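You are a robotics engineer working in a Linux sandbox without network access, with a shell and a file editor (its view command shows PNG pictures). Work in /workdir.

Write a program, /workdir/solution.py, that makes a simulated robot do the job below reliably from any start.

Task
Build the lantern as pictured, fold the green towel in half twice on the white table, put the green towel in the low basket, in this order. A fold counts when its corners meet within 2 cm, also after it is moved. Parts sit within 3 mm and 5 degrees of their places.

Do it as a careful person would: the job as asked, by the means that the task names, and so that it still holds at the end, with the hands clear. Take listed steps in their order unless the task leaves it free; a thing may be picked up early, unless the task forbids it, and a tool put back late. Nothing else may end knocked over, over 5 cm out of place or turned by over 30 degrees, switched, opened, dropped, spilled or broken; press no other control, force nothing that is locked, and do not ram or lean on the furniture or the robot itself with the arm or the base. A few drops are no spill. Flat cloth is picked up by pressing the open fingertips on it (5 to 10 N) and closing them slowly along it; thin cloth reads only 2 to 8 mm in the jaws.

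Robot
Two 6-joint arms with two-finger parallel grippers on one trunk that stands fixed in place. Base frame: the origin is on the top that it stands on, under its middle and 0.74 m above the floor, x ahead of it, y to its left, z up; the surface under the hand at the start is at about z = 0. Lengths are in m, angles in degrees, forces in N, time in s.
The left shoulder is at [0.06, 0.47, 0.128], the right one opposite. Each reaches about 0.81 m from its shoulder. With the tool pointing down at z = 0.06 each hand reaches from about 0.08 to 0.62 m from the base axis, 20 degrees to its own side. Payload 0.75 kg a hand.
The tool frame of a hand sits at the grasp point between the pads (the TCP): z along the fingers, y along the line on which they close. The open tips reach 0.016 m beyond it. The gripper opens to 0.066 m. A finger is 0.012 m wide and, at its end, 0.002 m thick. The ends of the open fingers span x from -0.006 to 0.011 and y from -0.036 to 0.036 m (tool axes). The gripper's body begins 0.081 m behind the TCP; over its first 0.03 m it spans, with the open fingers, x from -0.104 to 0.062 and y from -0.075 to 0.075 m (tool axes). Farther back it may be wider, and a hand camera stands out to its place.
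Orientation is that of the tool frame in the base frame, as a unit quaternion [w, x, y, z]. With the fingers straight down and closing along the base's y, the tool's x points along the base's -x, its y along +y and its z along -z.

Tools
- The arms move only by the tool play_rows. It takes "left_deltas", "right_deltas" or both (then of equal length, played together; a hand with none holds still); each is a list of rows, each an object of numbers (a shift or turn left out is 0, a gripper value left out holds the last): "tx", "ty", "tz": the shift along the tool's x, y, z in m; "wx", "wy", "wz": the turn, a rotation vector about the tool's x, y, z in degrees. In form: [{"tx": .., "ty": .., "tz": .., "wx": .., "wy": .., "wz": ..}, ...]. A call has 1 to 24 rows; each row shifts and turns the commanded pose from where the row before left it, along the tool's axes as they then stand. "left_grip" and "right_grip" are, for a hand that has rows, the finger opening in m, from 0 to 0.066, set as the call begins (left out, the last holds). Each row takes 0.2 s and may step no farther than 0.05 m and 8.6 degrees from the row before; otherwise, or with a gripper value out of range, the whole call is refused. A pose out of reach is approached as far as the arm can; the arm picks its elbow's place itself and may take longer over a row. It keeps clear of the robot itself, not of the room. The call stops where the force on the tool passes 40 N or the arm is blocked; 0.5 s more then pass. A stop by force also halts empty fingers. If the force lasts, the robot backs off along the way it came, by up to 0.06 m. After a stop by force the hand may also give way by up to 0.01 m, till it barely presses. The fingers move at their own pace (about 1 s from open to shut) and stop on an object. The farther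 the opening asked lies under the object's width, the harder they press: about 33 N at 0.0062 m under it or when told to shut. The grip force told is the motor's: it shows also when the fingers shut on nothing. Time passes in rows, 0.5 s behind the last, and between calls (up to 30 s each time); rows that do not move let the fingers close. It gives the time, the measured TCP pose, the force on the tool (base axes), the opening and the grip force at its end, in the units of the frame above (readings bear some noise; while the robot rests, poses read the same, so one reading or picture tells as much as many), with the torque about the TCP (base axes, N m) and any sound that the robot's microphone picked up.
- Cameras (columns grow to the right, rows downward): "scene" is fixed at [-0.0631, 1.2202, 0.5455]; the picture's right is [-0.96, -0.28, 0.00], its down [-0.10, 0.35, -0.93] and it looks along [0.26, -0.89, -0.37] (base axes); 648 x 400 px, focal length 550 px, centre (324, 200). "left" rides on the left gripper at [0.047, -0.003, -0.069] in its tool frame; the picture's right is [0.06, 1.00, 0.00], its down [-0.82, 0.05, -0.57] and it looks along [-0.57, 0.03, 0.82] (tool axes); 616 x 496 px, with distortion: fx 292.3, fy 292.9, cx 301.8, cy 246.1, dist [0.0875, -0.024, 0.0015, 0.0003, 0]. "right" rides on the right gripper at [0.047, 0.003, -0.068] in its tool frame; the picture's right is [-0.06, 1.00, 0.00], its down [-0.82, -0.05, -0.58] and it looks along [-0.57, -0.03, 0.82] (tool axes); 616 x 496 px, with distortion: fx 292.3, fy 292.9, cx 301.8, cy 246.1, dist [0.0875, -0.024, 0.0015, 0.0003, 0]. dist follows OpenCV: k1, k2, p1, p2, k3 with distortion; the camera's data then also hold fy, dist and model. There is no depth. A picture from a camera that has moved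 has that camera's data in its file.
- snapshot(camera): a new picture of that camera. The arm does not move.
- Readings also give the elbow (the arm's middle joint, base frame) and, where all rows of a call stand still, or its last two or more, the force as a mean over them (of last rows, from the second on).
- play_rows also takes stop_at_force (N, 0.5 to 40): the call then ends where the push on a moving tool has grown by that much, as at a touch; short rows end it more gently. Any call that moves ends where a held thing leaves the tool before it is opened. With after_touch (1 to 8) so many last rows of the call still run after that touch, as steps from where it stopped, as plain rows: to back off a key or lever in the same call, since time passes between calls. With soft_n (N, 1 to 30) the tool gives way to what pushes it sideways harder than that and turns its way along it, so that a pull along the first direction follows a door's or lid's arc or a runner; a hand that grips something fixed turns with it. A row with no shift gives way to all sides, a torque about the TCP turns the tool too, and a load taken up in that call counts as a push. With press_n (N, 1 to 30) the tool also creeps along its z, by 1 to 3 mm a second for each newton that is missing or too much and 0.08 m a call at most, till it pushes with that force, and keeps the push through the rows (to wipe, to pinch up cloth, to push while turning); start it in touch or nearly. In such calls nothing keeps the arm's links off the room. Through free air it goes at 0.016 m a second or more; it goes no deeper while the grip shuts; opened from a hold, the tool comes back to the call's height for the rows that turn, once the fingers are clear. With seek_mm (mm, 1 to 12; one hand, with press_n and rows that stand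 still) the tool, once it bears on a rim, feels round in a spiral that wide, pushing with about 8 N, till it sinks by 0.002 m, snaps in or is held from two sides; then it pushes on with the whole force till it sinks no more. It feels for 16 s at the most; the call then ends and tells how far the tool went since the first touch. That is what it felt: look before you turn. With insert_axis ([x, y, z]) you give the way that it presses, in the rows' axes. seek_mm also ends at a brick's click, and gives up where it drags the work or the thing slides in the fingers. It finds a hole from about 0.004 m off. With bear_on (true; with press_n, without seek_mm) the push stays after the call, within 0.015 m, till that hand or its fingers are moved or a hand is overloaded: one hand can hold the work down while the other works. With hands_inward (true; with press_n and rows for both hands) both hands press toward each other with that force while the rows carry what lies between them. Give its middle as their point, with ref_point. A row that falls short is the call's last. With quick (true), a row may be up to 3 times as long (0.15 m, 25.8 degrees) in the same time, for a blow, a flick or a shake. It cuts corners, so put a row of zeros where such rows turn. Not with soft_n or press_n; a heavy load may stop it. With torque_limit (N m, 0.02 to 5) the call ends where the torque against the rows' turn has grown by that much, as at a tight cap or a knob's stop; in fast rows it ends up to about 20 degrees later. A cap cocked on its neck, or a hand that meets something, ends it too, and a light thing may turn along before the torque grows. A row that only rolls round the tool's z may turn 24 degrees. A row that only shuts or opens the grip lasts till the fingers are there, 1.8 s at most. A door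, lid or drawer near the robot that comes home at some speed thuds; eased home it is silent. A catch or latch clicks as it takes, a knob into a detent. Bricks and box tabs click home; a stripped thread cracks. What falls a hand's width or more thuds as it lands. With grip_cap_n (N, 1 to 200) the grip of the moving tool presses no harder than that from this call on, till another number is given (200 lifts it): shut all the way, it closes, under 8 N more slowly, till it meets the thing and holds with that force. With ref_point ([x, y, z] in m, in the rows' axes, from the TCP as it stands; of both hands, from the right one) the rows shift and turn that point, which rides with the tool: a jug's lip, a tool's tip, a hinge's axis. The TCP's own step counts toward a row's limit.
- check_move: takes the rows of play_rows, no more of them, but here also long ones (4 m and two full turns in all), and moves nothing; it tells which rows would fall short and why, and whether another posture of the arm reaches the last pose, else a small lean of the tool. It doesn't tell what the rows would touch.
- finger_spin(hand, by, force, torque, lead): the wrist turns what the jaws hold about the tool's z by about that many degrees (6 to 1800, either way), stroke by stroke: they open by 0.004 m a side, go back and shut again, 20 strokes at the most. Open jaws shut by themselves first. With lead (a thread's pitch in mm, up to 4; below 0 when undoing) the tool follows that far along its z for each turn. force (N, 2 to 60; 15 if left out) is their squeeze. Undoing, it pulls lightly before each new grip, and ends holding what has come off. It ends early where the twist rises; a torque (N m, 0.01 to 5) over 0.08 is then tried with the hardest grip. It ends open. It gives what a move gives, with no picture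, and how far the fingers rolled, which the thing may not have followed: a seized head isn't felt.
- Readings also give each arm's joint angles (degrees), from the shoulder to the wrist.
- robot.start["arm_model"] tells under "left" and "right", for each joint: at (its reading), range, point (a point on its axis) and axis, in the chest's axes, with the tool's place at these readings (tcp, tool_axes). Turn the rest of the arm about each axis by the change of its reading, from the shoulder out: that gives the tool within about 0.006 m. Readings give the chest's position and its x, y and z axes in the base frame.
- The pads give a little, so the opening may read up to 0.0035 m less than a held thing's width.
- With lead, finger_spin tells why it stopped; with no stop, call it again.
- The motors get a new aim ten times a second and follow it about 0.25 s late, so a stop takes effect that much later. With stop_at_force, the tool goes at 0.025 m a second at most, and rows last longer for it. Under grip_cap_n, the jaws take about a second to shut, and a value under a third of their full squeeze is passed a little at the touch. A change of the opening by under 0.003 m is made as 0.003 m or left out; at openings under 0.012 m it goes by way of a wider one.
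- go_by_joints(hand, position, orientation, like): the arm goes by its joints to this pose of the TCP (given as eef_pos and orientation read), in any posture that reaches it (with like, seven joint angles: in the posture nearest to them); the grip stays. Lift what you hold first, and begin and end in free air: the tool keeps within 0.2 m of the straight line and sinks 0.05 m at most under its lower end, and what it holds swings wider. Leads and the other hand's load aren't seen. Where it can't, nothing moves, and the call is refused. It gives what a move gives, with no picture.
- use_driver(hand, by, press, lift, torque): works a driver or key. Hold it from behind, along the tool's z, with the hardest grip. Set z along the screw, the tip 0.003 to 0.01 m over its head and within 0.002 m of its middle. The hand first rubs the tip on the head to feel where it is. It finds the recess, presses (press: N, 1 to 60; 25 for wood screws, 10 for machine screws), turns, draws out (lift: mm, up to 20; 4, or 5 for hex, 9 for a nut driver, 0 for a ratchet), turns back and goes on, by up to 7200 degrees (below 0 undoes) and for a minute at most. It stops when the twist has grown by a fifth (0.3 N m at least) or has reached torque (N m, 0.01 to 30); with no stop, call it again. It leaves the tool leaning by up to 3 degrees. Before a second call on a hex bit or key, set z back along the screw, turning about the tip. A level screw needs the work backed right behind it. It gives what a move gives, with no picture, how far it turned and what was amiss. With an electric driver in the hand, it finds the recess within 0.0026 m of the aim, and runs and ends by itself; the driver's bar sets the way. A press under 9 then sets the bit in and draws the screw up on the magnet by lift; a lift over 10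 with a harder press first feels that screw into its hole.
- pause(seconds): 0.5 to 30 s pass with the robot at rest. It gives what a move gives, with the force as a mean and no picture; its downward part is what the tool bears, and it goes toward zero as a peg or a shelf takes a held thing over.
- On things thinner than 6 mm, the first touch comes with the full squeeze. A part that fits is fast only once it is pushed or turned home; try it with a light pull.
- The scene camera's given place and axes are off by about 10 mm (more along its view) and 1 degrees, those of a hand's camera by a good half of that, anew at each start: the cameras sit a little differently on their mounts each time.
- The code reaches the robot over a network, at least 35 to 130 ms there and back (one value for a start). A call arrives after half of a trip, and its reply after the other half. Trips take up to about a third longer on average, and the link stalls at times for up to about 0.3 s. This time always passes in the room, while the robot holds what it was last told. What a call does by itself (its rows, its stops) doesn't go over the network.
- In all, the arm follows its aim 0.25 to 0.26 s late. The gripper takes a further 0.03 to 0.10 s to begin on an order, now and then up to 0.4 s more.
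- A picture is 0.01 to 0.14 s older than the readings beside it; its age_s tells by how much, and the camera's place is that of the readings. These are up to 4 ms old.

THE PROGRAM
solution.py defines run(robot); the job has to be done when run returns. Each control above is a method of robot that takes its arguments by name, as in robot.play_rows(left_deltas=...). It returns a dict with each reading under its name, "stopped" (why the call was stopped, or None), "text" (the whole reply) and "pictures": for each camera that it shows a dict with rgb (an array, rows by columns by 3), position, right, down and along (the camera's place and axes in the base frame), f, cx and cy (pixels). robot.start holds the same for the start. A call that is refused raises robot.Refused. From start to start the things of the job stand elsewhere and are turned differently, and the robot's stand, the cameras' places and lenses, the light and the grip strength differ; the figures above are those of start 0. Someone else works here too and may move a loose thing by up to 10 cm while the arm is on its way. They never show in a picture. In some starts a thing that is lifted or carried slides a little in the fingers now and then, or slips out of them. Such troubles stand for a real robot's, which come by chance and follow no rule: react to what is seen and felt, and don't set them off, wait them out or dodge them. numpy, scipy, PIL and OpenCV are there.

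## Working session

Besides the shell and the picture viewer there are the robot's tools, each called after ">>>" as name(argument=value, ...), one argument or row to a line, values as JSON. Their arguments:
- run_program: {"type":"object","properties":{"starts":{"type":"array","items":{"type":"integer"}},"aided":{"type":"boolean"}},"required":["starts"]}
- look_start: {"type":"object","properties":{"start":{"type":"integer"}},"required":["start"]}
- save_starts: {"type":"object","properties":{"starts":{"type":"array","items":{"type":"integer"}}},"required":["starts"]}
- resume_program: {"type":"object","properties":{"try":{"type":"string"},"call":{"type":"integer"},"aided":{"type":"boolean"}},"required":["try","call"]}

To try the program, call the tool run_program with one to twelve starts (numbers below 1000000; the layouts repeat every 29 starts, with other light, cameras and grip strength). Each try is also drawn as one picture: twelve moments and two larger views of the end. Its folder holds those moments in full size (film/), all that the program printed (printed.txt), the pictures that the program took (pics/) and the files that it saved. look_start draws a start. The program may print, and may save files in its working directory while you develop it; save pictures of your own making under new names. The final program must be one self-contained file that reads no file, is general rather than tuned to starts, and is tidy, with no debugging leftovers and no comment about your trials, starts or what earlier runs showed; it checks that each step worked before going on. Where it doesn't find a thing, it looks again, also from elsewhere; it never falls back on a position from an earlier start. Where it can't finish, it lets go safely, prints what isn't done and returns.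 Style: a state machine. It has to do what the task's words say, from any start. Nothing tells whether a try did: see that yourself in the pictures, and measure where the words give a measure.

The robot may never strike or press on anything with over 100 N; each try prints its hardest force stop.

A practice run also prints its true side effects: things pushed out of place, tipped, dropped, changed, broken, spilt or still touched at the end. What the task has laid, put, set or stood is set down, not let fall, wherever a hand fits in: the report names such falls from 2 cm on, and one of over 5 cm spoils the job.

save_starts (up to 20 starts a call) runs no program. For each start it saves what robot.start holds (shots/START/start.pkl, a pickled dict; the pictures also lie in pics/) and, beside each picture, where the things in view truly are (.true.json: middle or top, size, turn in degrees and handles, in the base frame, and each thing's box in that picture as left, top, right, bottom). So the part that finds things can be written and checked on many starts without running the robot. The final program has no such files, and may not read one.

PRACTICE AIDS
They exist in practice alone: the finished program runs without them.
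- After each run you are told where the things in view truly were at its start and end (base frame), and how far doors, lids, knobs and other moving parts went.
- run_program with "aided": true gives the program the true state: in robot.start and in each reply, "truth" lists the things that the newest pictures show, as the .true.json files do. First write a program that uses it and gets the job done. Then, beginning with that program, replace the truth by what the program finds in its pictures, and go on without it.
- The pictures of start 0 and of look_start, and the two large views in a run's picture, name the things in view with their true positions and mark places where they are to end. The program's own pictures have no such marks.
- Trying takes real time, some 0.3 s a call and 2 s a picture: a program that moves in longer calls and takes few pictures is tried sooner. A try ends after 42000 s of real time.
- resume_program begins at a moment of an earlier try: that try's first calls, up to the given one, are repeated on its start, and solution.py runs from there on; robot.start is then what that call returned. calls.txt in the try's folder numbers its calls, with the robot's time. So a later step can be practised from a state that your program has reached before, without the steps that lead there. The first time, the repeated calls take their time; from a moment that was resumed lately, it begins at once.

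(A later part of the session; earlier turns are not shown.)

View /workdir/out/m.png

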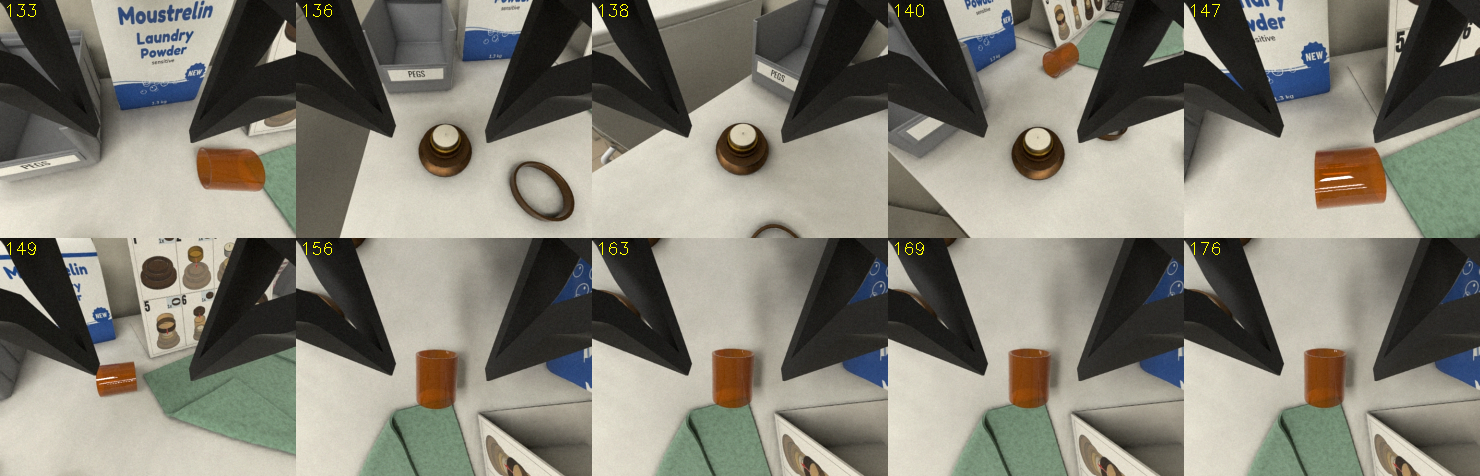

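```bash
cd /workdir && grep -n "def hand_hull" -A20 src/*.py | cut -d- -f3- ; sed -n '12,45p' src/50_lantern.py; sed -n '1,14p' src/30_arm.py; cat runs/214_start393/pics/156_left.json | cut -c1-170; echo; grep -n "def put_back" -A26 src/50_lantern.py; python3 -c "
import cv2;im=cv2.imread('runs/214_start393/film/09_249s.png');h,w=im.shape[:2];cv2.imwrite('out/m.png',cv2.resize(im[:h//2,w//4:3*w//4],None,fx=2,fy=2))"
```

```text
src/50_lantern.py:23:def hand_hull(opening):
    """Points on the outside of the hand, tool frame."""
    half = opening / 2 / MM
    fingers = [(x + (x - 2.5) * share * 1.3, side * (half + 3 + 19 * share), 16 - 44 * share)
               for x in (-6, 2.5, 11) for side in (1, -1) for share in (0, 0.25, 0.5, 1, 1.5)]
    body = [(x, y, -81) for x in (-35, 0, 35) for y in (-75, -40, 0, 40, 75)]
    ends = [(x, y, z) for x, z in ((-104, -81), (-70, -81), (45, -52), (66, -62)) for y in (-25, 0, 25)]
    return np.array(fingers + body + ends) * MM


def clearance(points, posts):
    """Least distance of points from upright posts (x, y, radius, height)."""
    aside = np.linalg.norm(points[:, None, :2] - posts[:, :2], axis=2) - posts[:, 2]
    above = points[:, 2:] - posts[:, 3]
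    return np.where((aside > 0) & (above > 0), np.hypot(aside, above), np.maximum(aside, above)).min()


def is_lying(part):
    return part.tilt() > 45


CLEAR_HEIGHT = 0.135

# Looks over the left arm's side of the table: bearing, reach, height, yaw from the bearing, lean.
SURVEY = [(-35, 0.33, 0.23, 0, 15), (-65, 0.33, 0.23, 0, 10), (-75, 0.17, 0.22, -15, -3), (-35, 0.16, 0.22, 0, -3),
          (5, 0.17, 0.22, 10, -3), (0, 0.33, 0.23, 0, 15), (-5, 0.36, 0.21, -75, 10), (-25, 0.44, 0.20, -110, 5),
          (-55, 0.42, 0.20, 80, 10), (-65, 0.30, 0.19, 60, 20)]
SURVEY_AGAIN = [(-45, 0.42, 0.2, 20, 10), (-20, 0.42, 0.2, 0, 10), (5, 0.42, 0.2, 10, 10), (25, 0.28, 0.22, 0, 5),
                (-15, 0.25, 0.2, 30, 0), (-55, 0.24, 0.2, -30, 0), (-70, 0.38, 0.2, -50, 5), (-80, 0.26, 0.2, -45, 5),
                (-40, 0.30, 0.2, 150, 0), (-60, 0.44, 0.2, 0, 5)]


def hand_hull(opening):
    """Points on the outside of the hand, tool frame."""
    half = opening / 2 / MM
    fingers = [(x + (x - 2.5) * share * 1.3, side * (half + 3 + 19 * share), 16 - 44 * share)
               for x in (-6, 2.5, 11) for side in (1, -1) for share in (0, 0.25, 0.5, 1, 1.5)]
    body = [(x, y, -81) for x in (-35, 0, 35) for y in (-75, -40, 0, 40, 75)]
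    ends = [(x, y, z) for x, z in ((-104, -81), (-70, -81), (45, -52), (66, -62)) for y in (-25, 0, 25)]
    return np.array(fingers + body + ends) * MM


def clearance(points, posts):
    """Least distance of points from upright posts (x, y, radius, height)."""
    aside = np.linalg.norm(points[:, None, :2] - posts[:, :2], axis=2) - posts[:, 2]
    above = points[:, 2:] - posts[:, 3]
    return np.where((aside > 0) & (above > 0), np.hypot(aside, above), np.maximum(aside, above)).min()


def is_lying(part):
    return part.tilt() > 45


class Lantern:
    """The left arm's work: it finds the parts and fits them together one by one."""

# ---------------------------------------------------------------- arms

UPPER_ARM, FOREARM, HAND = np.array([0.05955, 0.0, 0.3]), 0.3, 0.1998
JOINT_LIMITS = np.array([[-172, -100, 22, -100, 12, -170], [172, 67, 174, 100, 122, 170]])
ELBOW_LIMIT = -0.575                                       # there may be a wall on the right
FRICTION = np.array([0.17, 0.17, 0.4, 0.2, 0.22, 0.15])    # how far each joint trails its command, degrees
SHOULDER_FRICTION, SHOULDER_SAG = 1.1, 2.45                # more of it, and sag, for each metre of reach
STILL = dict.fromkeys(("tx", "ty", "tz", "wx", "wy", "wz"), 0.0)
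OPEN = 0.066
TIPS = np.array([0.0025, 0.0, 0.016])                      # between the fingertips, tool frame


def tips_at(point, R):
{"position": [0.5056, 0.26, 0.2176], "right": [-0.9822, 0.1764, 0.0643], "down": [0.1572, 0.9599, -0.2322], "along": [-0.1028, -0.218, -0.9705], "f": 292.3, "cx": 301.8, 

361:    def put_back(self, shape):
362-        """Frees the hand; a part that it still holds goes back where it was taken."""
363-        arm = self.arm
364-        arm.hold_still(1)
365-        if self.is_holding() and length(arm.target.p - self.taken_at.p) > 0.003:
366-            self.carry(shape, self.taken_at.shifted(UP * 0.02))
367-            arm.move(self.taken_at, step=0.004, free=False)
368-        self.let_go(shape)
369-
370-    def set_down(self, shape, place):
371-        arm = self.arm
372-        R = self.upright(self.best_way(shape, Pose(place), [self.lean])[0])
373-        self.carry(shape, self.holding_at(place + UP * 0.02, R))
374-        self.measure_held(shape, arm.look())
375-        arm.move(self.holding_at(place - UP * 0.003, R), step=0.003, free=False)
376-        self.places[shape], self.tilt = at_height((arm.pose * self.held).p, 0), np.eye(3)
377-        self.let_go(shape)
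378-
379-    def lookouts(self, shape, view):
380-        """Poses near that of the view from which the foot should show beside the held part, the best first."""
381-        rated = []
382-        for shift in Chart((-0.12, -0.12), (0.13, 0.13), 0.06).points(0.05).reshape(-1, 3):
383-            pose = view.tool.shifted(shift)
384-            if self.arm.reaches(pose) and self.ground.chart.lookup(self.ground.room, pose.p[None]) > 0.08:
385-                things = {**self.stack(self.places[FOOT] - shift), shape: view.tool * self.held}
386-                outline = Outline(view, FOOT, things.pop(FOOT), things)
387-                shown = view.shows(outline.pixels).sum() if len(outline.pixels) else 0
```

View /workdir/out/m.png

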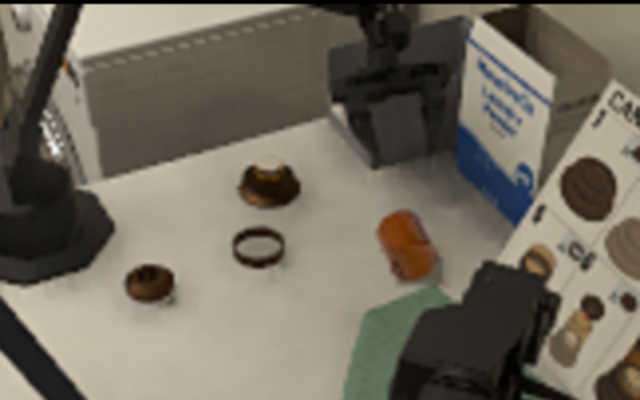

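```bash
cd /workdir && cat > dev/p_snag.py <<'E'
import numpy as np, cv2
from scipy.spatial.transform import Rotation
def run(robot):
    s=robot.start; q=s['right_orientation']; R=Rotation.from_quat([*q[1:],q[0]]).as_matrix(); ims=[]
    def mv(d,n=1,**k):
        r=robot.play_rows(right_deltas=[dict(zip(('tx','ty','tz'),map(float,R.T@np.array(d)/n)))]*n,**k); return r
    def pic(tag):
        r=robot.snapshot(camera='right'); im=cv2.rotate(r['pictures']['right']['rgb'][...,::-1].copy(),cv2.ROTATE_180)[130:430,160:480].copy(); cv2.putText(im,tag,(4,16),0,0.5,(0,255,255),1); ims.append(im)
        return [np.round(np.array(t['own_corners'])[:,2]*1e3).astype(int).tolist() for t in r.get('truth') or [] if t['name']=='green towel']
    print(s['right_eef_pos'],s['right_ft_force'],pic('start'))
    for i in range(7):
        r=mv([0,0,-0.0015]); print(i,r['right_eef_pos'][2],r['right_ft_force'],pic(str(i)) if i%2==0 else '')
    r=mv(-R[:,2]*0.05,6); print('up',r['right_eef_pos'][2],r['right_ft_force'],pic('up'))
    cv2.imwrite('p.png',np.vstack([np.hstack(ims[:3]),np.hstack(ims[3:6])]))
E
cp dev/p_snag.py solution.py
```

```text
(no output)
```

>>> resume_program(
  try="214_start402",
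  call=475,
  aided=true,
)

```text
start 402: the program ran to its end; ended at 779 s after 14 calls; force stops 0; side effects: fresh towel is still touched; picture: runs/215_start402/film.png
truly, at the start (base frame, m): lantern foot middle [0.134, 0.111, 0.015], turned 167.0 degrees; lantern cup middle [0.119, 0.276, 0.007], turned 29.0 degrees; lantern tealight middle [0.248, 0.256, 0.009], turned -6.0 degrees; lantern glass middle [0.459, 0.257, 0.035], turned -156.0 degrees; lantern band middle [0.44, 0.422, 0.008], turned 60.0 degrees; lantern crown middle [0.312, 0.145, 0.013], turned -166.0 degrees; green towel middle [0.36, -0.116, 0.004], its own corners [[0.228, -0.35, 0.003], [0.368, -0.225, 0.008], [0.476, 0.127, 0.003], [0.391, -0.057, 0.008]], 81% lying open; white table top [0.35, -0.1, 0.0], turned -90.0 degrees; leaflet middle [0.637, -0.079, 0.133], turned -87.0 degrees; low basket middle [0.382, -0.455, 0.034], turned -92.0 degrees; laundry powder box middle [0.7, 0.25, 0.118], turned -90.0 degrees
truly, at the end (base frame, m): lantern foot middle [0.313, 0.413, 0.015], turned -133.0 degrees; lantern tealight middle [0.314, 0.413, 0.037], turned 34.0 degrees; lantern glass middle [0.314, 0.412, 0.059], turned -148.0 degrees; lantern band middle [0.315, 0.412, 0.032], turned 75.0 degrees; lantern crown middle [0.313, 0.412, 0.1], turned -132.0 degrees; green towel middle [0.353, -0.433, 0.022], its own corners [[0.243, -0.362, 0.007], [0.236, -0.373, 0.051], [0.261, -0.366, 0.053], [0.272, -0.361, 0.059]], 26% lying open; white table top [0.35, -0.1, 0.0], turned -90.0 degrees; low basket top [0.382, -0.455, 0.004], turned -92.0 degrees; low basket middle [0.382, -0.455, 0.034], turned -92.0 degrees; parts bin middle [0.395, -0.66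, 0.063], turned -90.0 degrees; fabric softener middle [0.7, -0.45, 0.132], turned -90.0 degrees
[0.2815, -0.3919, 0.0385] [1.5, -0.6, 2.7] [[7, 16, 23, 27]]
0 0.0367 [2.0, 0.5, 3.0] [[7, 16, 23, 27]]
1 0.0352 [0.8, -0.9, 3.6] 
2 0.0344 [-0.2, -0.2, 3.7] [[7, 16, 23, 27]]
3 0.0328 [0.0, 0.4, 4.2] 
4 0.0313 [0.7, 0.4, 3.8] [[7, 16, 23, 27]]
5 0.0296 [0.6, 1.1, 3.9] 
6 0.0283 [1.2, -0.5, 4.6] [[7, 16, 23, 27]]
up 0.0691 [0.4, 0.1, -5.7] [[7, 51, 53, 59]]
```

View /workdir/runs/215_start402/p.png

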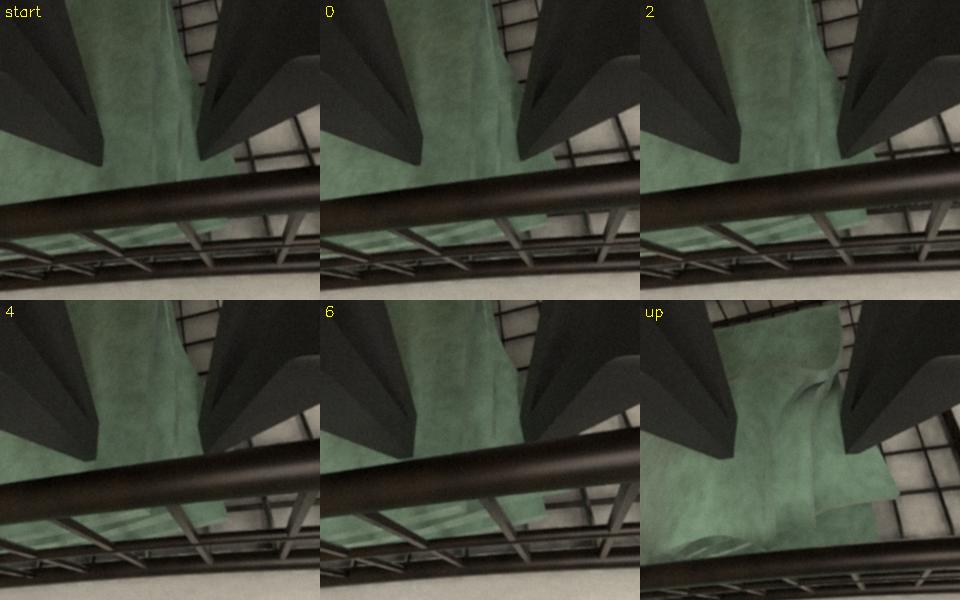

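```bash
cd /workdir; ls; wc src/*; cat src/70_towel*
```

```text
bak_src_18
bak_src_19
bak_src_20
bak_src_21
bak_src_22
bak_src_23
dev
final.sh
final_154.py
final_165.py
final_166.py
final_167.py
final_178.py
final_187.py
final_214.py
mk.sh
out
pics
runs
shots
solution.py
src
start0
   114    373   3145 src/10_geometry.py
   159    928   7559 src/20_camera.py
   250   1421  12452 src/30_arm.py
   314   2348  18249 src/40_parts.py
   498   3468  29200 src/50_lantern.py
   201   1472  11576 src/60_cloth.py
   592   4395  36102 src/70_towel.py
   187    654   7516 src/90_job.py
  2315  15059 125799 total


# ---------------------------------------------------------------- handling the towel

LOOKOUTS = [(0.35, 0.1, 0.0), (0.35, -0.2, 0.0), (0.35, -0.45, 0.0), (0.35, 0.35, 0.0)]
# How far the towel may lie from its place, by the number of folds: ahead or back, to the left, to the right, turned.
LEEWAY = [(0.015, 0.015, 0.015, 8), (0.045, 0.025, 0.018, 12), (0.07, 0.14, 0.021, 25)]
LANDING = -0.02                            # how far to the right the left hand can lay an edge down while it leans back
INSET = 0.018                              # how far from its tip the fingers take a corner
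CORNER_OPENING = 0.064
# How far the hands aim beyond their goals and beside them. The inner layers of the second fold come out longer
# than the outer ones; the first fold is laid aside by half of that, so that both pairs of corners share it.
FIRST_AIM, SECOND_AIM = {"left": (0.019, 0.01), "right": (0.032, 0.015)}, {"left": (0.0235, -0.001)}
# The way of the lower fingertip in under the folded towel: the share of the depth, and how far beside the hold.
SLICE, SLICE_LEAN = [(-0.33, 0.105), (0.22, 0.055), (0.61, 0.022), (0.83, -0.008), (1.0, 0.006)], 42
# The way of the fingertips as they lay it in the basket: along it, share of the way across, height, lean, rows.
# The hand leans as the towel lands just as it did when it took it, so that the upper half keeps its length.
LAY = [(0.06, 0.25, 0.315, 30, 6), (0.135, 0.25, 0.222, 42, 7), (0.1, 0.3, 0.183, 42, 4), (0.028, 0.5, 0.107, 42, 6),
       (-0.03, 0.6, 0.055, 30, 5), (-0.065, 0.6, 0.038, 30, 4)]
OPEN_END, OPEN_SIDE = -1, 1                # the edges that meet at the corners of the folded towel
LEDGE = {OPEN_END: 0.0135, OPEN_SIDE: 0.0075}              # how far its uppermost layer may end short of the others there
TUG_ASIDE = {OPEN_END: -0.022, OPEN_SIDE: 0.028}
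TUG_LEAN, TUG_STROKE = 15, 0.014
EMPTY = 0.001                              # fingers that shut farther than this hold no cloth
HOLDING = {1: 0.002, 2: 0.004, 4: 0.0085}  # and farther than this, not all of so many layers
HANGING = 0.008                            # the same for four layers once they hang in them


def within_reach(arm, tips, R):
    """The hand with its fingertips at a point, leaning away from the shoulder as far as that takes."""
    for lean in range(0, 61):
        pose = tips_at(tips, turned(direction(arm.bearing(tips) - 90) * lean) @ R)
        joints = arm.joints_for(pose)
        if joints is not None and joints[2] > 36:
            return pose
    raise Trouble(f"the {arm.side} hand cannot reach {tips.round(3)}")


def at_ease(arm, *poses):
    """Whether the arm reaches these poses with some way left in every joint."""
    joints = [arm.joints_for(pose, margin=4) for pose in poses]
    return all(q is not None and q[2] > 36 for q in joints)


def track(arm, stops):
    """Rows that take the fingertips through these (point, axes, number of rows)."""
    last, path = Pose(arm.target.outward(TIPS), arm.target.R), []
    for point, R, count in stops:
        goal = Pose(point, within_reach(arm, point, R).R)
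        between = [last.toward(goal, (i + 1) / count) for i in range(count)]
        path += [arm.needs(within_reach(arm, pose.p, pose.R)) for pose in between]
        last = goal
    return path


def rise_angle(layers, opening):
    """The lean at which one fingertip stands on the table and the other on so many layers."""
    return np.degrees(np.arcsin(min(0.5, (0.0035, 0.0055)[layers - 1] / max(opening, MM))))


def edge_at(rim, across):
    """How far inward the towel begins at a place beside a corner."""
    inward = rim[(np.abs(rim[:, 1] - across) < 0.008) & (np.abs(rim[:, 0]) < 0.02), 0]
    return inward.mean() - 0.001 if len(inward) else 0.0


class Pinch:
    """A hand's hold on an edge of the towel: the outer finger comes from beside it, the inner one from above."""

    def __init__(self, arm, inward, facing, aside=0.0, depth=0.04, opening=0.055):
        self.arm, self.inward, self.opening = arm, inward, opening
        self.along, self.across = direction(inward), direction(inward + 90)
        self.facing = facing               # where the camera looks, from the inward heading
        self.aside = aside                 # how far the hold is from the corner, along `across`
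        self.depth = depth                 # and how far from the edge
        self.nod = 0.0

    def axes(self, lean, nod=0.0):
        """The hand with its fingertips leaning inward, and by `nod` the way that the camera looks."""
        return turned(-self.across * lean) @ hand_axes(self.inward + self.facing, nod)

    def pose(self, tips, lean):
        return tips_at(tips, self.axes(lean, self.nod))

    def gape(self, opening, lean):
        """From between the fingertips to the tip of the inner finger."""
        jaws = self.axes(lean, self.nod)[:, 1]
        return jaws * np.sign(jaws @ self.along) * opening / 2


class Hands:
    """What the two hands can do with cloth: look at it, slide it, take it, carry it and let it go."""

    def __init__(self, rig, lantern):
        self.rig, self.left, self.right = rig, rig.left, rig.right
        self.lantern, self.basket = lantern, None
        self.paths, self.summit = {}, 0    # the carry under way, and the row from which it goes on rather than back

    def other(self, arm):
        return self.right if arm is self.left else self.left

    def nearer_arm(self, point):
        return self.left if point[1] > 0 else self.right

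    def room(self, arm, pose, opening=OPEN):
        """How far the hand in this pose stays from the other hand, the lantern, the trunk, the basket and the table's back."""
        points, others = pose.outward(hand_hull(opening)), self.other(arm).target.outward(hand_hull(0.0))
        posts = np.array([(*self.lantern[:2], FOOT.radius, SEAT[CROWN] + CROWN.height), (0, 0, 0.05, 0.5)])
        return min(np.linalg.norm(points[:, None] - others, axis=2).min() - 0.025, clearance(points, posts),
                   self.basket.clearance(points) - 0.004, (0.545 + 0.3 * points[:, 2] - points[:, 0]).min())

    def reach(self, arm, pose):
        """Goes to a pose over the lantern and the basket, or just over the towel if it is near."""
        arm.travel(pose, 0.07 if length((arm.target.p - pose.p)[:2]) < 0.08 else 0.15, OPEN)

    def park(self, arm):
        bearing = -35 if arm is self.left else 35
        pose = Pose(at_height(arm.shoulder + direction(bearing) * 0.2, 0.22), hand_axes(bearing))
        if length(arm.target.p - pose.p) > 0.02:
            arm.travel(pose, 0.15, OPEN)

    def camera_over(self, arm, spot, yaw, height, lean=0):
        """The hand with its camera at this height and the spot in the part of the picture that the fingers leave free."""
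        for lean in range(lean, 50, 2):
            R = hand_axes(yaw, lean)
            eye = at_height(spot, height) - direction(yaw) * height * np.tan(np.radians(lean + 14))
            pose = Pose(eye - R @ arm.mount.p, R)
            if arm.reaches(pose) and arm.needs(pose)[2] > 34:
                return pose
        raise Trouble(f"the {arm.side} hand cannot look at {spot.round(3)}")

    def look_at(self, spot):
        arm = self.nearer_arm(spot)
        self.park(self.other(arm))
        arm.travel(self.camera_over(arm, spot, arm.bearing(spot), 0.32), 0.15, OPEN)
        return arm.look()

    def inspect(self, arm, corner):
        """A close view of a corner of the towel."""
        ways = []
        for aside in (0, -20, 20, -40, 40, -60, 60):
            for lean in (14, 6):
                try:
                    pose = self.camera_over(arm, corner.tip, corner.inward + aside, 0.165, lean)
                except Trouble:
                    continue
                ways += [pose] if self.room(arm, pose) > 0.015 else []
        self.reach(arm, ways[0] if ways else self.camera_over(arm, corner.tip, arm.bearing(corner.tip), 0.2))
        return arm.look()

    def settle(self, arm, point, R, opening=None):
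        """Brings the fingertips to rest at a point in free air, from above."""
        for attempt in range(5):
            arm.play(arm.ease_down(tips_at(point, R), 0.005), opening)
            if length(arm.tips - point) < 0.0012:
                break

    def touch(self, arm, point, R, opening=None, deepest=0.016):
        """Lowers the fingertips till they bear on something at this point or not far below it; gives their height."""
        lag = 0.002 * max(1.0, length((point - arm.shoulder)[:2]) / 0.39) ** 2     # less than this is the joints' friction
        self.settle(arm, point + UP * 0.013, R, opening)
        for height in point[2] + np.arange(0.003, -deepest, -0.0015):
            arm.move(tips_at(at_height(point, height), R), step=0.003, free=False)
            if arm.tips[2] > height + lag:
                return arm.tips[2]
        raise Trouble("the fingers find nothing to rest on")

    def slide(self, grip, goal, turn, layers):
        """Slides and turns the towel by pressing the open fingertips on it."""
        def poses(yaw, lean, z):
            return [tips_at(at_height(grip + (goal - grip) * share, z), hand_axes(yaw + turn * share, lean))
                    for share in np.linspace(0, 1, 7)]

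        ways = [(lean + abs(wrapped(yaw + turn / 2 - arm.bearing(grip))) / 10, arm, yaw, lean)
                for arm in (self.left, self.right) for yaw in heading(goal - grip) + np.array([0, 180]) for lean in range(0, 46, 3)
                if at_ease(arm, *poses(yaw, lean, 0.0), *poses(yaw, lean, 0.06))]
        if not ways:
            raise Trouble("the towel is out of reach")
        _, arm, yaw, lean = min(ways, key=lambda way: way[0])
        self.park(self.other(arm))
        self.reach(arm, poses(yaw, lean, 0.06)[0])
        height = self.touch(arm, at_height(grip, layers * LAYER), hand_axes(yaw, lean)) - 0.0035
        arm.move(*poses(yaw, lean, height), step=0.008, free=False)
        note("slid", arm.side, lean, grip / MM, (goal - grip) / MM, turn, (arm.tips - goal) / MM, arm.force)
        arm.move(arm.target.shifted(UP * 0.05), step=0.01)

    def way_to(self, arm, corner):
        """The hand's axes for a corner: the fingers close across it, and lean only along it."""
        ways = []
        for half_turn in (0, 180):
            for skew in range(-15, 16, 5):
                for lean in range(-21, 46, 3):
                    poses = [tips_at(corner.inset(INSET) + UP * z, hand_axes(corner.inward + half_turn + skew, lean)) for z in (0, 0.05)]
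                    if at_ease(arm, *poses):
                        room = min(0.02, *(self.room(arm, pose, CORNER_OPENING) for pose in poses))
                        awkward = abs(lean) * (2 if lean < 0 else 1) + 1.5 * abs(skew) + half_turn / 10 + abs(arm.needs(poses[0])[5]) / 10
                        ways += [(awkward - 2 * room / MM, poses[0].R)] if room > 0 else []
        if not ways:
            raise Trouble("a corner of the towel is out of reach")
        return min(ways, key=lambda way: way[0])[1]

    def hover(self, arm, point, R):
        """Brings the fingertips down to a point, and no lower, as they begin to shut: that makes the arm sink a little."""
        aim = point
        for attempt in range(3):
            self.settle(arm, point + UP * 0.0145, R, CORNER_OPENING)
            arm.move(tips_at(aim, R), step=0.002, free=False)
            arm.hold_still(2, grip=CORNER_OPENING - 0.008)
            note("hover", (arm.tips - point) / MM)
            if arm.tips[2] > point[2] - 0.0018:
                break
            aim = aim + UP * (point[2] - arm.tips[2]) / 2

    def take(self, arm, corner, below=0):
        """Takes a corner from above: one that lies within the towel, or one with so many layers right under it."""
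        for attempt in range(2):
            R = self.way_to(arm, corner)
            self.reach(arm, tips_at(corner.inset(INSET) + UP * 0.05, R))
            guess, corner = corner, find_corner(arm.look(), corner, 0.04)
            if corner is None:
                raise Trouble("a corner of the towel is not where it was")
            if length(corner.tip - guess.tip) < 0.025 and abs(wrapped(corner.inward - guess.inward)) < 15:
                break
        place, beside = corner.inset(INSET), at_height(corner.inset(-0.025), 0)
        under = self.touch(arm, beside if below else at_height(place, LAYER), R, CORNER_OPENING) + below * LAYER
        for height in under + np.arange(0.0055, -0.003, -0.0014):      # the fingers shut just clear of the cloth below
            self.hover(arm, at_height(place, height), R)
            at = arm.tips - at_height(place, under)
            arm.hold_still(5, grip=0)
            note("take", arm.side, "touch", under / MM, "shut", at / MM, (arm.tips[2] - under) / MM, "lean", 180 - Pose(R=R).tilt(), "w", arm.opening / MM)
            if arm.opening > HOLDING[1]:
                return corner
        raise Trouble("the fingers have missed the towel")

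    def sight_edge(self, pinch, corner, layers, stations):
        """Looks closely at the edge beside a corner, with a nod that suits these (inward, across, lean) of the fingertips.
        Gives a frame at the corner, with x inward, and the towel's rim in it."""
        arm, height = pinch.arm, level((layers + 1) // 2)
        frame = Pose(at_height(corner.tip, 0), about_z(pinch.inward))

        def poses(nod):
            lookout = frame.outward(np.array([0.01, np.clip(pinch.aside, -0.02, 0.02), 0])) - pinch.axes(0, max(nod, 0))[:, 2] * 0.08
            places = [(lookout, 4 * layers)] + [(frame.outward(np.array([x, y, 0])), tilt) for x, y, tilt in stations]
            return [tips_at(place, pinch.axes(tilt, nod)) for place, tilt in places]

        for attempt in range(2):
            nods = [nod for nod in range(-30, 31, 3) if at_ease(arm, *poses(nod))]
            if not nods:
                raise Trouble("an edge of the towel is out of reach")
            pinch.nod = min(nods, key=abs)
            self.reach(arm, poses(pinch.nod)[0])
            view = arm.look()
            guess, corner = corner, find_corner(view, Corner(at_height(corner.tip, height), corner.inward), 0.035, uppermost=False)
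            if corner is None:
                raise Trouble("a corner of the towel is not where it was")
            frame = Pose(at_height(corner.tip, 0), frame.R)
            if length((corner.tip - guess.tip)[:2]) < 0.025:
< truncated lines 291-388 >
...lf.spread = None                 # the towel as last seen
        self.size = None                   # of the open towel
        self.folds = 0
        self.goals = {}                    # the corners on which each hand has laid its own
        self.tops = {}                     # and its own, as they were seen to lie there
        self.overhang = 0.0                # how far other layers stand out beyond the lowest
        self.open_corner = None            # where all four corners lie, when it is folded twice
        self.ledges = {}                   # how far the uppermost layer has been seen to end short at each edge
        self.pinch = None                  # the hold by which the folded towel is carried

    def find_basket(self):
        hands, views = self.hands, []
        for spot in sorted(np.array(LOOKOUTS), key=lambda spot: spot[1]):
            views.append(hands.look_at(spot))
            basket = find_basket(views, spot, 3)
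            if basket:
                views += [hands.look_at(basket.middle + direction(basket.turn) * end) for end in (-0.12, 0.06)]
                basket = find_basket(views, basket.middle, 4, basket.turn + np.arange(-9, 9.1, 1))
            if basket:
                hands.basket = basket
                return
        raise Trouble("the basket is not in sight")

    def look_over(self):
        """Looks till the towel's whole outline has been seen, and tells from its size how often it is folded."""
        views, spots = [], ([self.spread.middle] if self.spread else []) + list(np.array(LOOKOUTS))
        while spots and len(views) < 10:
            views.append(self.hands.look_at(spots.pop(0)))
            spread = Spread(views, level(min(self.folds + 1, 2)))
            if spread.area > 0.01 and len(spread.unseen) < 8:
                self.spread = spread.measure()
                self.size = self.size or spread.depth * spread.width
                self.folds = int(np.clip(round(np.log2(self.size / (spread.depth * spread.width))), 0, 2))
                self.open_corner = Corner(spread.corners[0].tip, spread.turn + 45)
                note("spread", self.folds, spread.area * 1e4, spread.middle[:2] / MM, spread.turn, *[c.tip[:2] / MM for c in spread.corners])
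                return spread
            if spread.area > 0.01:
                crowd = (np.linalg.norm(spread.unseen[:, None] - spread.unseen, axis=2) < 0.1).sum(1)
                spots.insert(0, at_height(spread.unseen[crowd.argmax()], 0))
        raise Trouble("the towel is not wholly in sight")

    def flaps(self):
        """The corners that lie turned over on the open towel, each with the place where it belongs."""
        flaps = [(self.spread.flap(corner), corner.tip) for corner in self.spread.corners]
        return [(flap, place) for flap, place in flaps if flap]

    def turn_back(self, corners, below=0):
        """Each hand takes a corner and lays it out flat at its place."""
        stops = {}
        for arm, (corner, place) in corners.items():
            start = self.hands.take(arm, corner, below).tip
            way, half, R = unit(at_height(place - start, 0)), length(place - start) / 2, arm.target.R
            stops[arm] = [(at_height(start + way * (half - 0.015), max(half - 0.025, 0.035)), R, 6 + 3 * below),
                          (at_height(place - way * min(0.065, 0.8 * half), 0.035), turned(np.cross(UP, way) * 15) @ R, 7 + 3 * below)]
        self.hands.carry(stops, 1)
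        self.hands.release(*stops)

    def open_flap(self):
        corner, place = self.flaps()[-1]
        arm = self.hands.nearer_arm(0.7 * corner.tip + 0.3 * place)
        self.hands.park(self.hands.other(arm))
        self.turn_back({arm: (corner, place)})

    def open_fold(self):
        spread = self.spread
        back = direction(spread.turn) * 2 * spread.depth if self.folds == 1 else direction(spread.turn + 90) * 2 * spread.width
        self.turn_back({arm: (top, top.tip + back + unit(back) * 0.04) for arm, top in self.tops.items()}, self.folds)

    def place(self):
        """Where the towel's middle should lie for the next step: in reach, and clear of the basket and the lantern."""
        basket, half = self.hands.basket, self.spread.width / 2
        rim = basket.frame.outward(np.array([[-1, 1, 0], [1, 1, 0]]) * [basket.LENGTH / 2, basket.WIDTH / 2, 0])[:, 1].max()
        right_end = max(min((-0.16, -0.16, -0.11)[self.folds], self.hands.lantern[1] - 0.11 - 2 * half), rim + 0.155)
        return np.array([(0.325, 0.275, 0.275)[self.folds], right_end + half, 0.0])

    def out_of_place(self):
        off = (self.place() - self.spread.middle)[:2]
        along, leftward, rightward, turn = LEEWAY[self.folds]
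        return abs(off[0]) > along or not -leftward < off[1] < rightward or abs(self.spread.turn) > turn

    def slide(self):
        place, middle, turn = self.place(), self.spread.middle, -self.spread.turn
        way = place - middle
        if length(way) < 0.03 and abs(turn) > 5:                   # it is turned by drawing one end aside
            way = direction(self.spread.turn + 90) * np.sign(way[1])
        grip = middle if self.folds == 2 else self.spread.leading_spot(way, 0.038)
        self.hands.slide(grip, place + about_z(turn) @ (grip - middle), turn, 2 ** self.folds)
        self.spread.middle = place

    def fold(self, pinches, goals, span, aim, lean):
        """Lifts the pinched edge upright, sights the goals of its corners again and lays it down on them."""
        hands, layers = self.hands, 2 ** self.folds
        arms, rows = [pinch.arm for pinch in pinches], int(span / 0.035)
        note("shut", *[arm.opening / MM for arm in arms]); tr(self, '')
        if any(arm.opening < HOLDING[layers] for arm in arms):
            raise Trouble("the fingers have missed the towel")
        self.goals = dict(zip(arms, goals))

        def stop(pinch, height, lean, rows, back=0.0, nod=0.0):
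            """The fingertips with so much of the cloth hanging from them, the rest lying where it belongs."""
            height, (beyond, beside) = min(height, span / 2 - pinch.depth), aim[pinch.arm.side]
            place = (at_height(self.goals[pinch.arm].tip, height + 0.002 + 0.006 * layers) + pinch.across * (pinch.aside + beside)
                     + pinch.along * (beyond - pinch.depth - height - back))
            return place, pinch.axes(lean, nod), rows

        def lift(pinch):
            """The way up. For the second fold it draws the rest of the towel along to where its goal is to lie."""
            start = at_height(pinch.arm.tips, 0.025) + pinch.along * 0.015, pinch.arm.target.R, 3
            if self.folds == 0:
                return [start, stop(pinch, span, 12, rows, 0.01)]
            taut, R, _ = stop(pinch, span, 12, rows, 0.112)
            return [start, (taut + pinch.across * 0.02, R, rows), stop(pinch, span, 12, 4, 0.01, -12)]

        hands.carry({pinch.arm: lift(pinch) for pinch in pinches}, 3, free=True)
        for pinch in pinches:
            expected = self.goals[pinch.arm]
            self.goals[pinch.arm] = find_corner(pinch.arm.look(), expected, 0.04 + 0.02 * self.folds, uppermost=False) or expected
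            note("goal", pinch.arm.side, (self.goals[pinch.arm].tip - expected.tip)[:2] / MM)
            if self.folds:                 # with no pleat in the jaws, the corners come down nearer to the fingers
                pinch.aside -= np.interp(pinch.arm.opening, (0.005, 0.0058), (0.009, 0.0))
        hands.carry({pinch.arm: [stop(pinch, span, 10, 2), stop(pinch, 0.05, -0.6 * lean, rows),
                                 stop(pinch, 0.015 + 0.005 * layers, -lean, 5)] for pinch in pinches}, 0)
        hands.release(*arms, opening=0.03, away=pinches[0].along * 0.04 + UP * 0.035)

    def fold_once(self):
        near_right, far_right, far_left, near_left = self.spread.corners
        inward, arms = self.spread.turn + 180, (self.right, self.left)
        pinches = [Pinch(self.right, inward, -90, -0.018, opening=0.045), Pinch(self.left, inward, 90, 0.018, opening=0.045)]
        for pinch, corner in zip(pinches, (far_right, far_left)):
            self.hands.straddle(pinch, corner, 1)
        self.rig.play({arm: [None] * 5 for arm in arms}, dict.fromkeys(arms, 0), free=False)
        for pinch in pinches:              # any other hold than on a plain pleat leaves less of the edge beyond the jaws
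            pinch.depth -= np.interp(pinch.arm.opening, (0.003, 0.004, 0.008), (0.005, 0.0, 0.004))
        goals = [Corner(goal.tip - direction(inward) * 0.015, goal.inward) for goal in (near_right, near_left)]
        self.fold(pinches, goals, self.spread.depth, FIRST_AIM, 35)

    def fold_twice(self):
        near_right, _, _, near_left = self.spread.corners
        pinch = Pinch(self.left, self.spread.turn - 90, 90, 0.05, 0.043, 0.049)
        self.hands.park(self.right)
        self.hands.straddle(pinch, near_left, 2)
        self.hands.scoop(pinch)
        goal = Corner(near_right.tip - pinch.along * np.clip(LANDING - near_right.tip[1], 0, 0.17), near_right.inward)
        self.fold([pinch], [goal], self.spread.width, SECOND_AIM, 28)

    def misfit(self):
        """How far the uppermost corners lie from those below; one that doesn't show is taken to lie where it was sighted."""
        near_right, _, _, near_left = self.spread.corners
        corners = {self.right: near_right, self.left: near_left} if self.folds == 1 else {self.left: near_right}
        self.hands.park(self.right)
        gaps, self.tops = [], {}
        for arm, corner in corners.items():
            highest, lowest = (Corner(at_height(corner.tip, level(layers)), corner.inward) for layers in (2 * self.folds, 1))
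            view = self.hands.inspect(arm, highest)
            fallen_short = self.folds == 1 and find_corner(view, Corner(highest.inset(0.1), corner.inward), 0.07)
            top, outline = fallen_short or find_corner(view, highest, 0.035), find_corner(view, lowest, 0.035, uppermost=False)
            if top is None or outline is None:
                raise Trouble("a corner of the fold is not to be seen")
            self.tops[arm] = top
            gaps += [length((top.tip - lower.tip)[:2]) for lower in (outline, self.goals.get(arm, outline))]
            self.overhang = (self.goals.get(arm, outline).tip - outline.tip) @ direction(self.spread.turn + 90)
            note("misfit", arm.side, (top.tip - outline.tip)[:2] / MM, (top.tip - self.goals.get(arm, outline).tip)[:2] / MM)
        self.goals = {}
        return max(gaps)

    def even_up(self, edge, floor):
        """Draws the uppermost layer farther out if it ends short of the others, as long as that helps; tells whether it did."""
        pinch = Pinch(self.right, self.open_corner.inward - 45 * edge, 90 * edge, TUG_ASIDE[edge], opening=0.032)
        self.hands.park(self.left)
        frame, rim = self.hands.sight_edge(pinch, self.open_corner, 4, [(0.02, pinch.aside, TUG_LEAN)])
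        self.spread.middle = self.spread.middle + at_height(frame.p - self.open_corner.tip, 0)
        self.open_corner.tip = frame.p
        ledge = ledge_width(self.right.look(), frame, edge, floor + level(4))
        note("ledge", ledge / MM)
        self.ledges.setdefault(edge, []).append(ledge)
        in_vain = np.sum(np.diff(self.ledges[edge]) > -0.0015)
        if ledge < LEDGE[edge] or in_vain > (1 if ledge > 0.018 else 0):
            return False
        inward = edge_at(rim, pinch.aside) + max(0.005, ledge - 0.02) + 0.006 * in_vain
        self.hands.tug(pinch, frame.outward(np.array([inward, pinch.aside, floor + 0.011])))
        return True

    def pick_up(self):
        """Takes all four layers by their open end, beside the corners, and lifts them till they hang free."""
        hands, arm, corner, self.ledges = self.hands, self.right, self.open_corner, {}
        self.pinch = pinch = Pinch(arm, self.spread.turn + 90, -90, -0.032, np.clip(0.04 + self.overhang, 0.038, 0.05))
        hands.slice_under(pinch, corner)
        note("shut", arm.opening / MM); tr(self, '')
        if arm.opening < HOLDING[4]:
            raise Trouble("the fingers have not caught all layers")
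        start = arm.tips

        def lift(*stops, free=True):
            hands.carry({arm: [(at_height(start, z) + pinch.along * inward, pinch.axes(lean, pinch.nod), rows)
                               for inward, z, lean, rows in stops]}, len(stops), free)

        lift((0.025, 0.075, 30, 5), (0.068, 0.13, 24, 5))
        strip = corner.tip + pinch.along * 0.043 - pinch.across * 0.05
        green, _, valid = cloth_from_above(arm.look(), Chart(strip - (0.03, 0.012, 0), strip + (0.03, 0.012, 0), 0.002), level(1))
        note("left behind", (green * valid).sum() / valid.sum() * 100, valid.mean() * 100)
        if (green * valid).sum() > 0.65 * valid.sum() or arm.opening < HANGING:
            lift((0.035, 0.075, 30, 5), (0.0, start[2] + 0.003, SLICE_LEAN, 5), free=False)
            self.overhang = max(self.overhang, 0.0) + 0.005
            raise Trouble("the lowest layer is not in the hold")
        lift((0.075, 0.22, 12, 4), (0.075, 0.33, 12, 4))

    def lay_in(self):
        """Sights the basket again, lets the towel's lower end down at its far end and draws the rest toward the near end."""
        hands, arm = self.hands, self.right
        centred = self.spread.depth / 2 + self.pinch.aside

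        def over_basket(x, y, z, lean, rows):
            point, axes = hands.basket.frame.outward(np.array([x, y, z])), Pinch(arm, hands.basket.turn, -90).axes
            lean = next((less for less in range(lean, 0, -3) if at_ease(arm, tips_at(point, axes(less)))), 12)
            return point, axes(lean), rows

        views = []
        for x, y, rows in ((0.0, 0.13, 16), (0.08, 0.06, 4), (-0.08, 0.06, 5)):
            hands.carry({arm: [over_basket(x, y, 0.33, 12, rows)]}, 0, free=True)
            views.append(arm.look())
            seen = find_basket(views, hands.basket.middle, 4, hands.basket.turn + np.arange(-30, 31, 1.5))
            if seen and length(seen.middle - hands.basket.middle) < 0.015:
                break
        else:
            hands.basket = seen or hands.basket
        stops = [over_basket(x, centred * share, z, lean, rows) for x, share, z, lean, rows in LAY]
        note("lean", *[180 - Pose(R=R).tilt() for _, R, _ in stops])
        hands.carry({arm: stops}, 0); tr(self, '')
        hands.release(arm, away=-arm.target.R[:, 2] * 0.07)

    def lies_in_basket(self):
        basket = self.hands.basket
        spread = Spread([self.hands.look_at(basket.middle + direction(basket.turn) * end) for end in (-0.1, 0.04)], 0.025)
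        note("inside", spread.area * 1e4, basket.overstep(np.pad(spread.rim, ((0, 0), (0, 1)))) / MM)
        if spread.area < 0.02 or basket.overstep(np.pad(spread.rim, ((0, 0), (0, 1)))) > 0.008:
            return False
        self.open_corner = Corner(spread.measure().corners[3].tip, spread.turn - 45)
        return True
```

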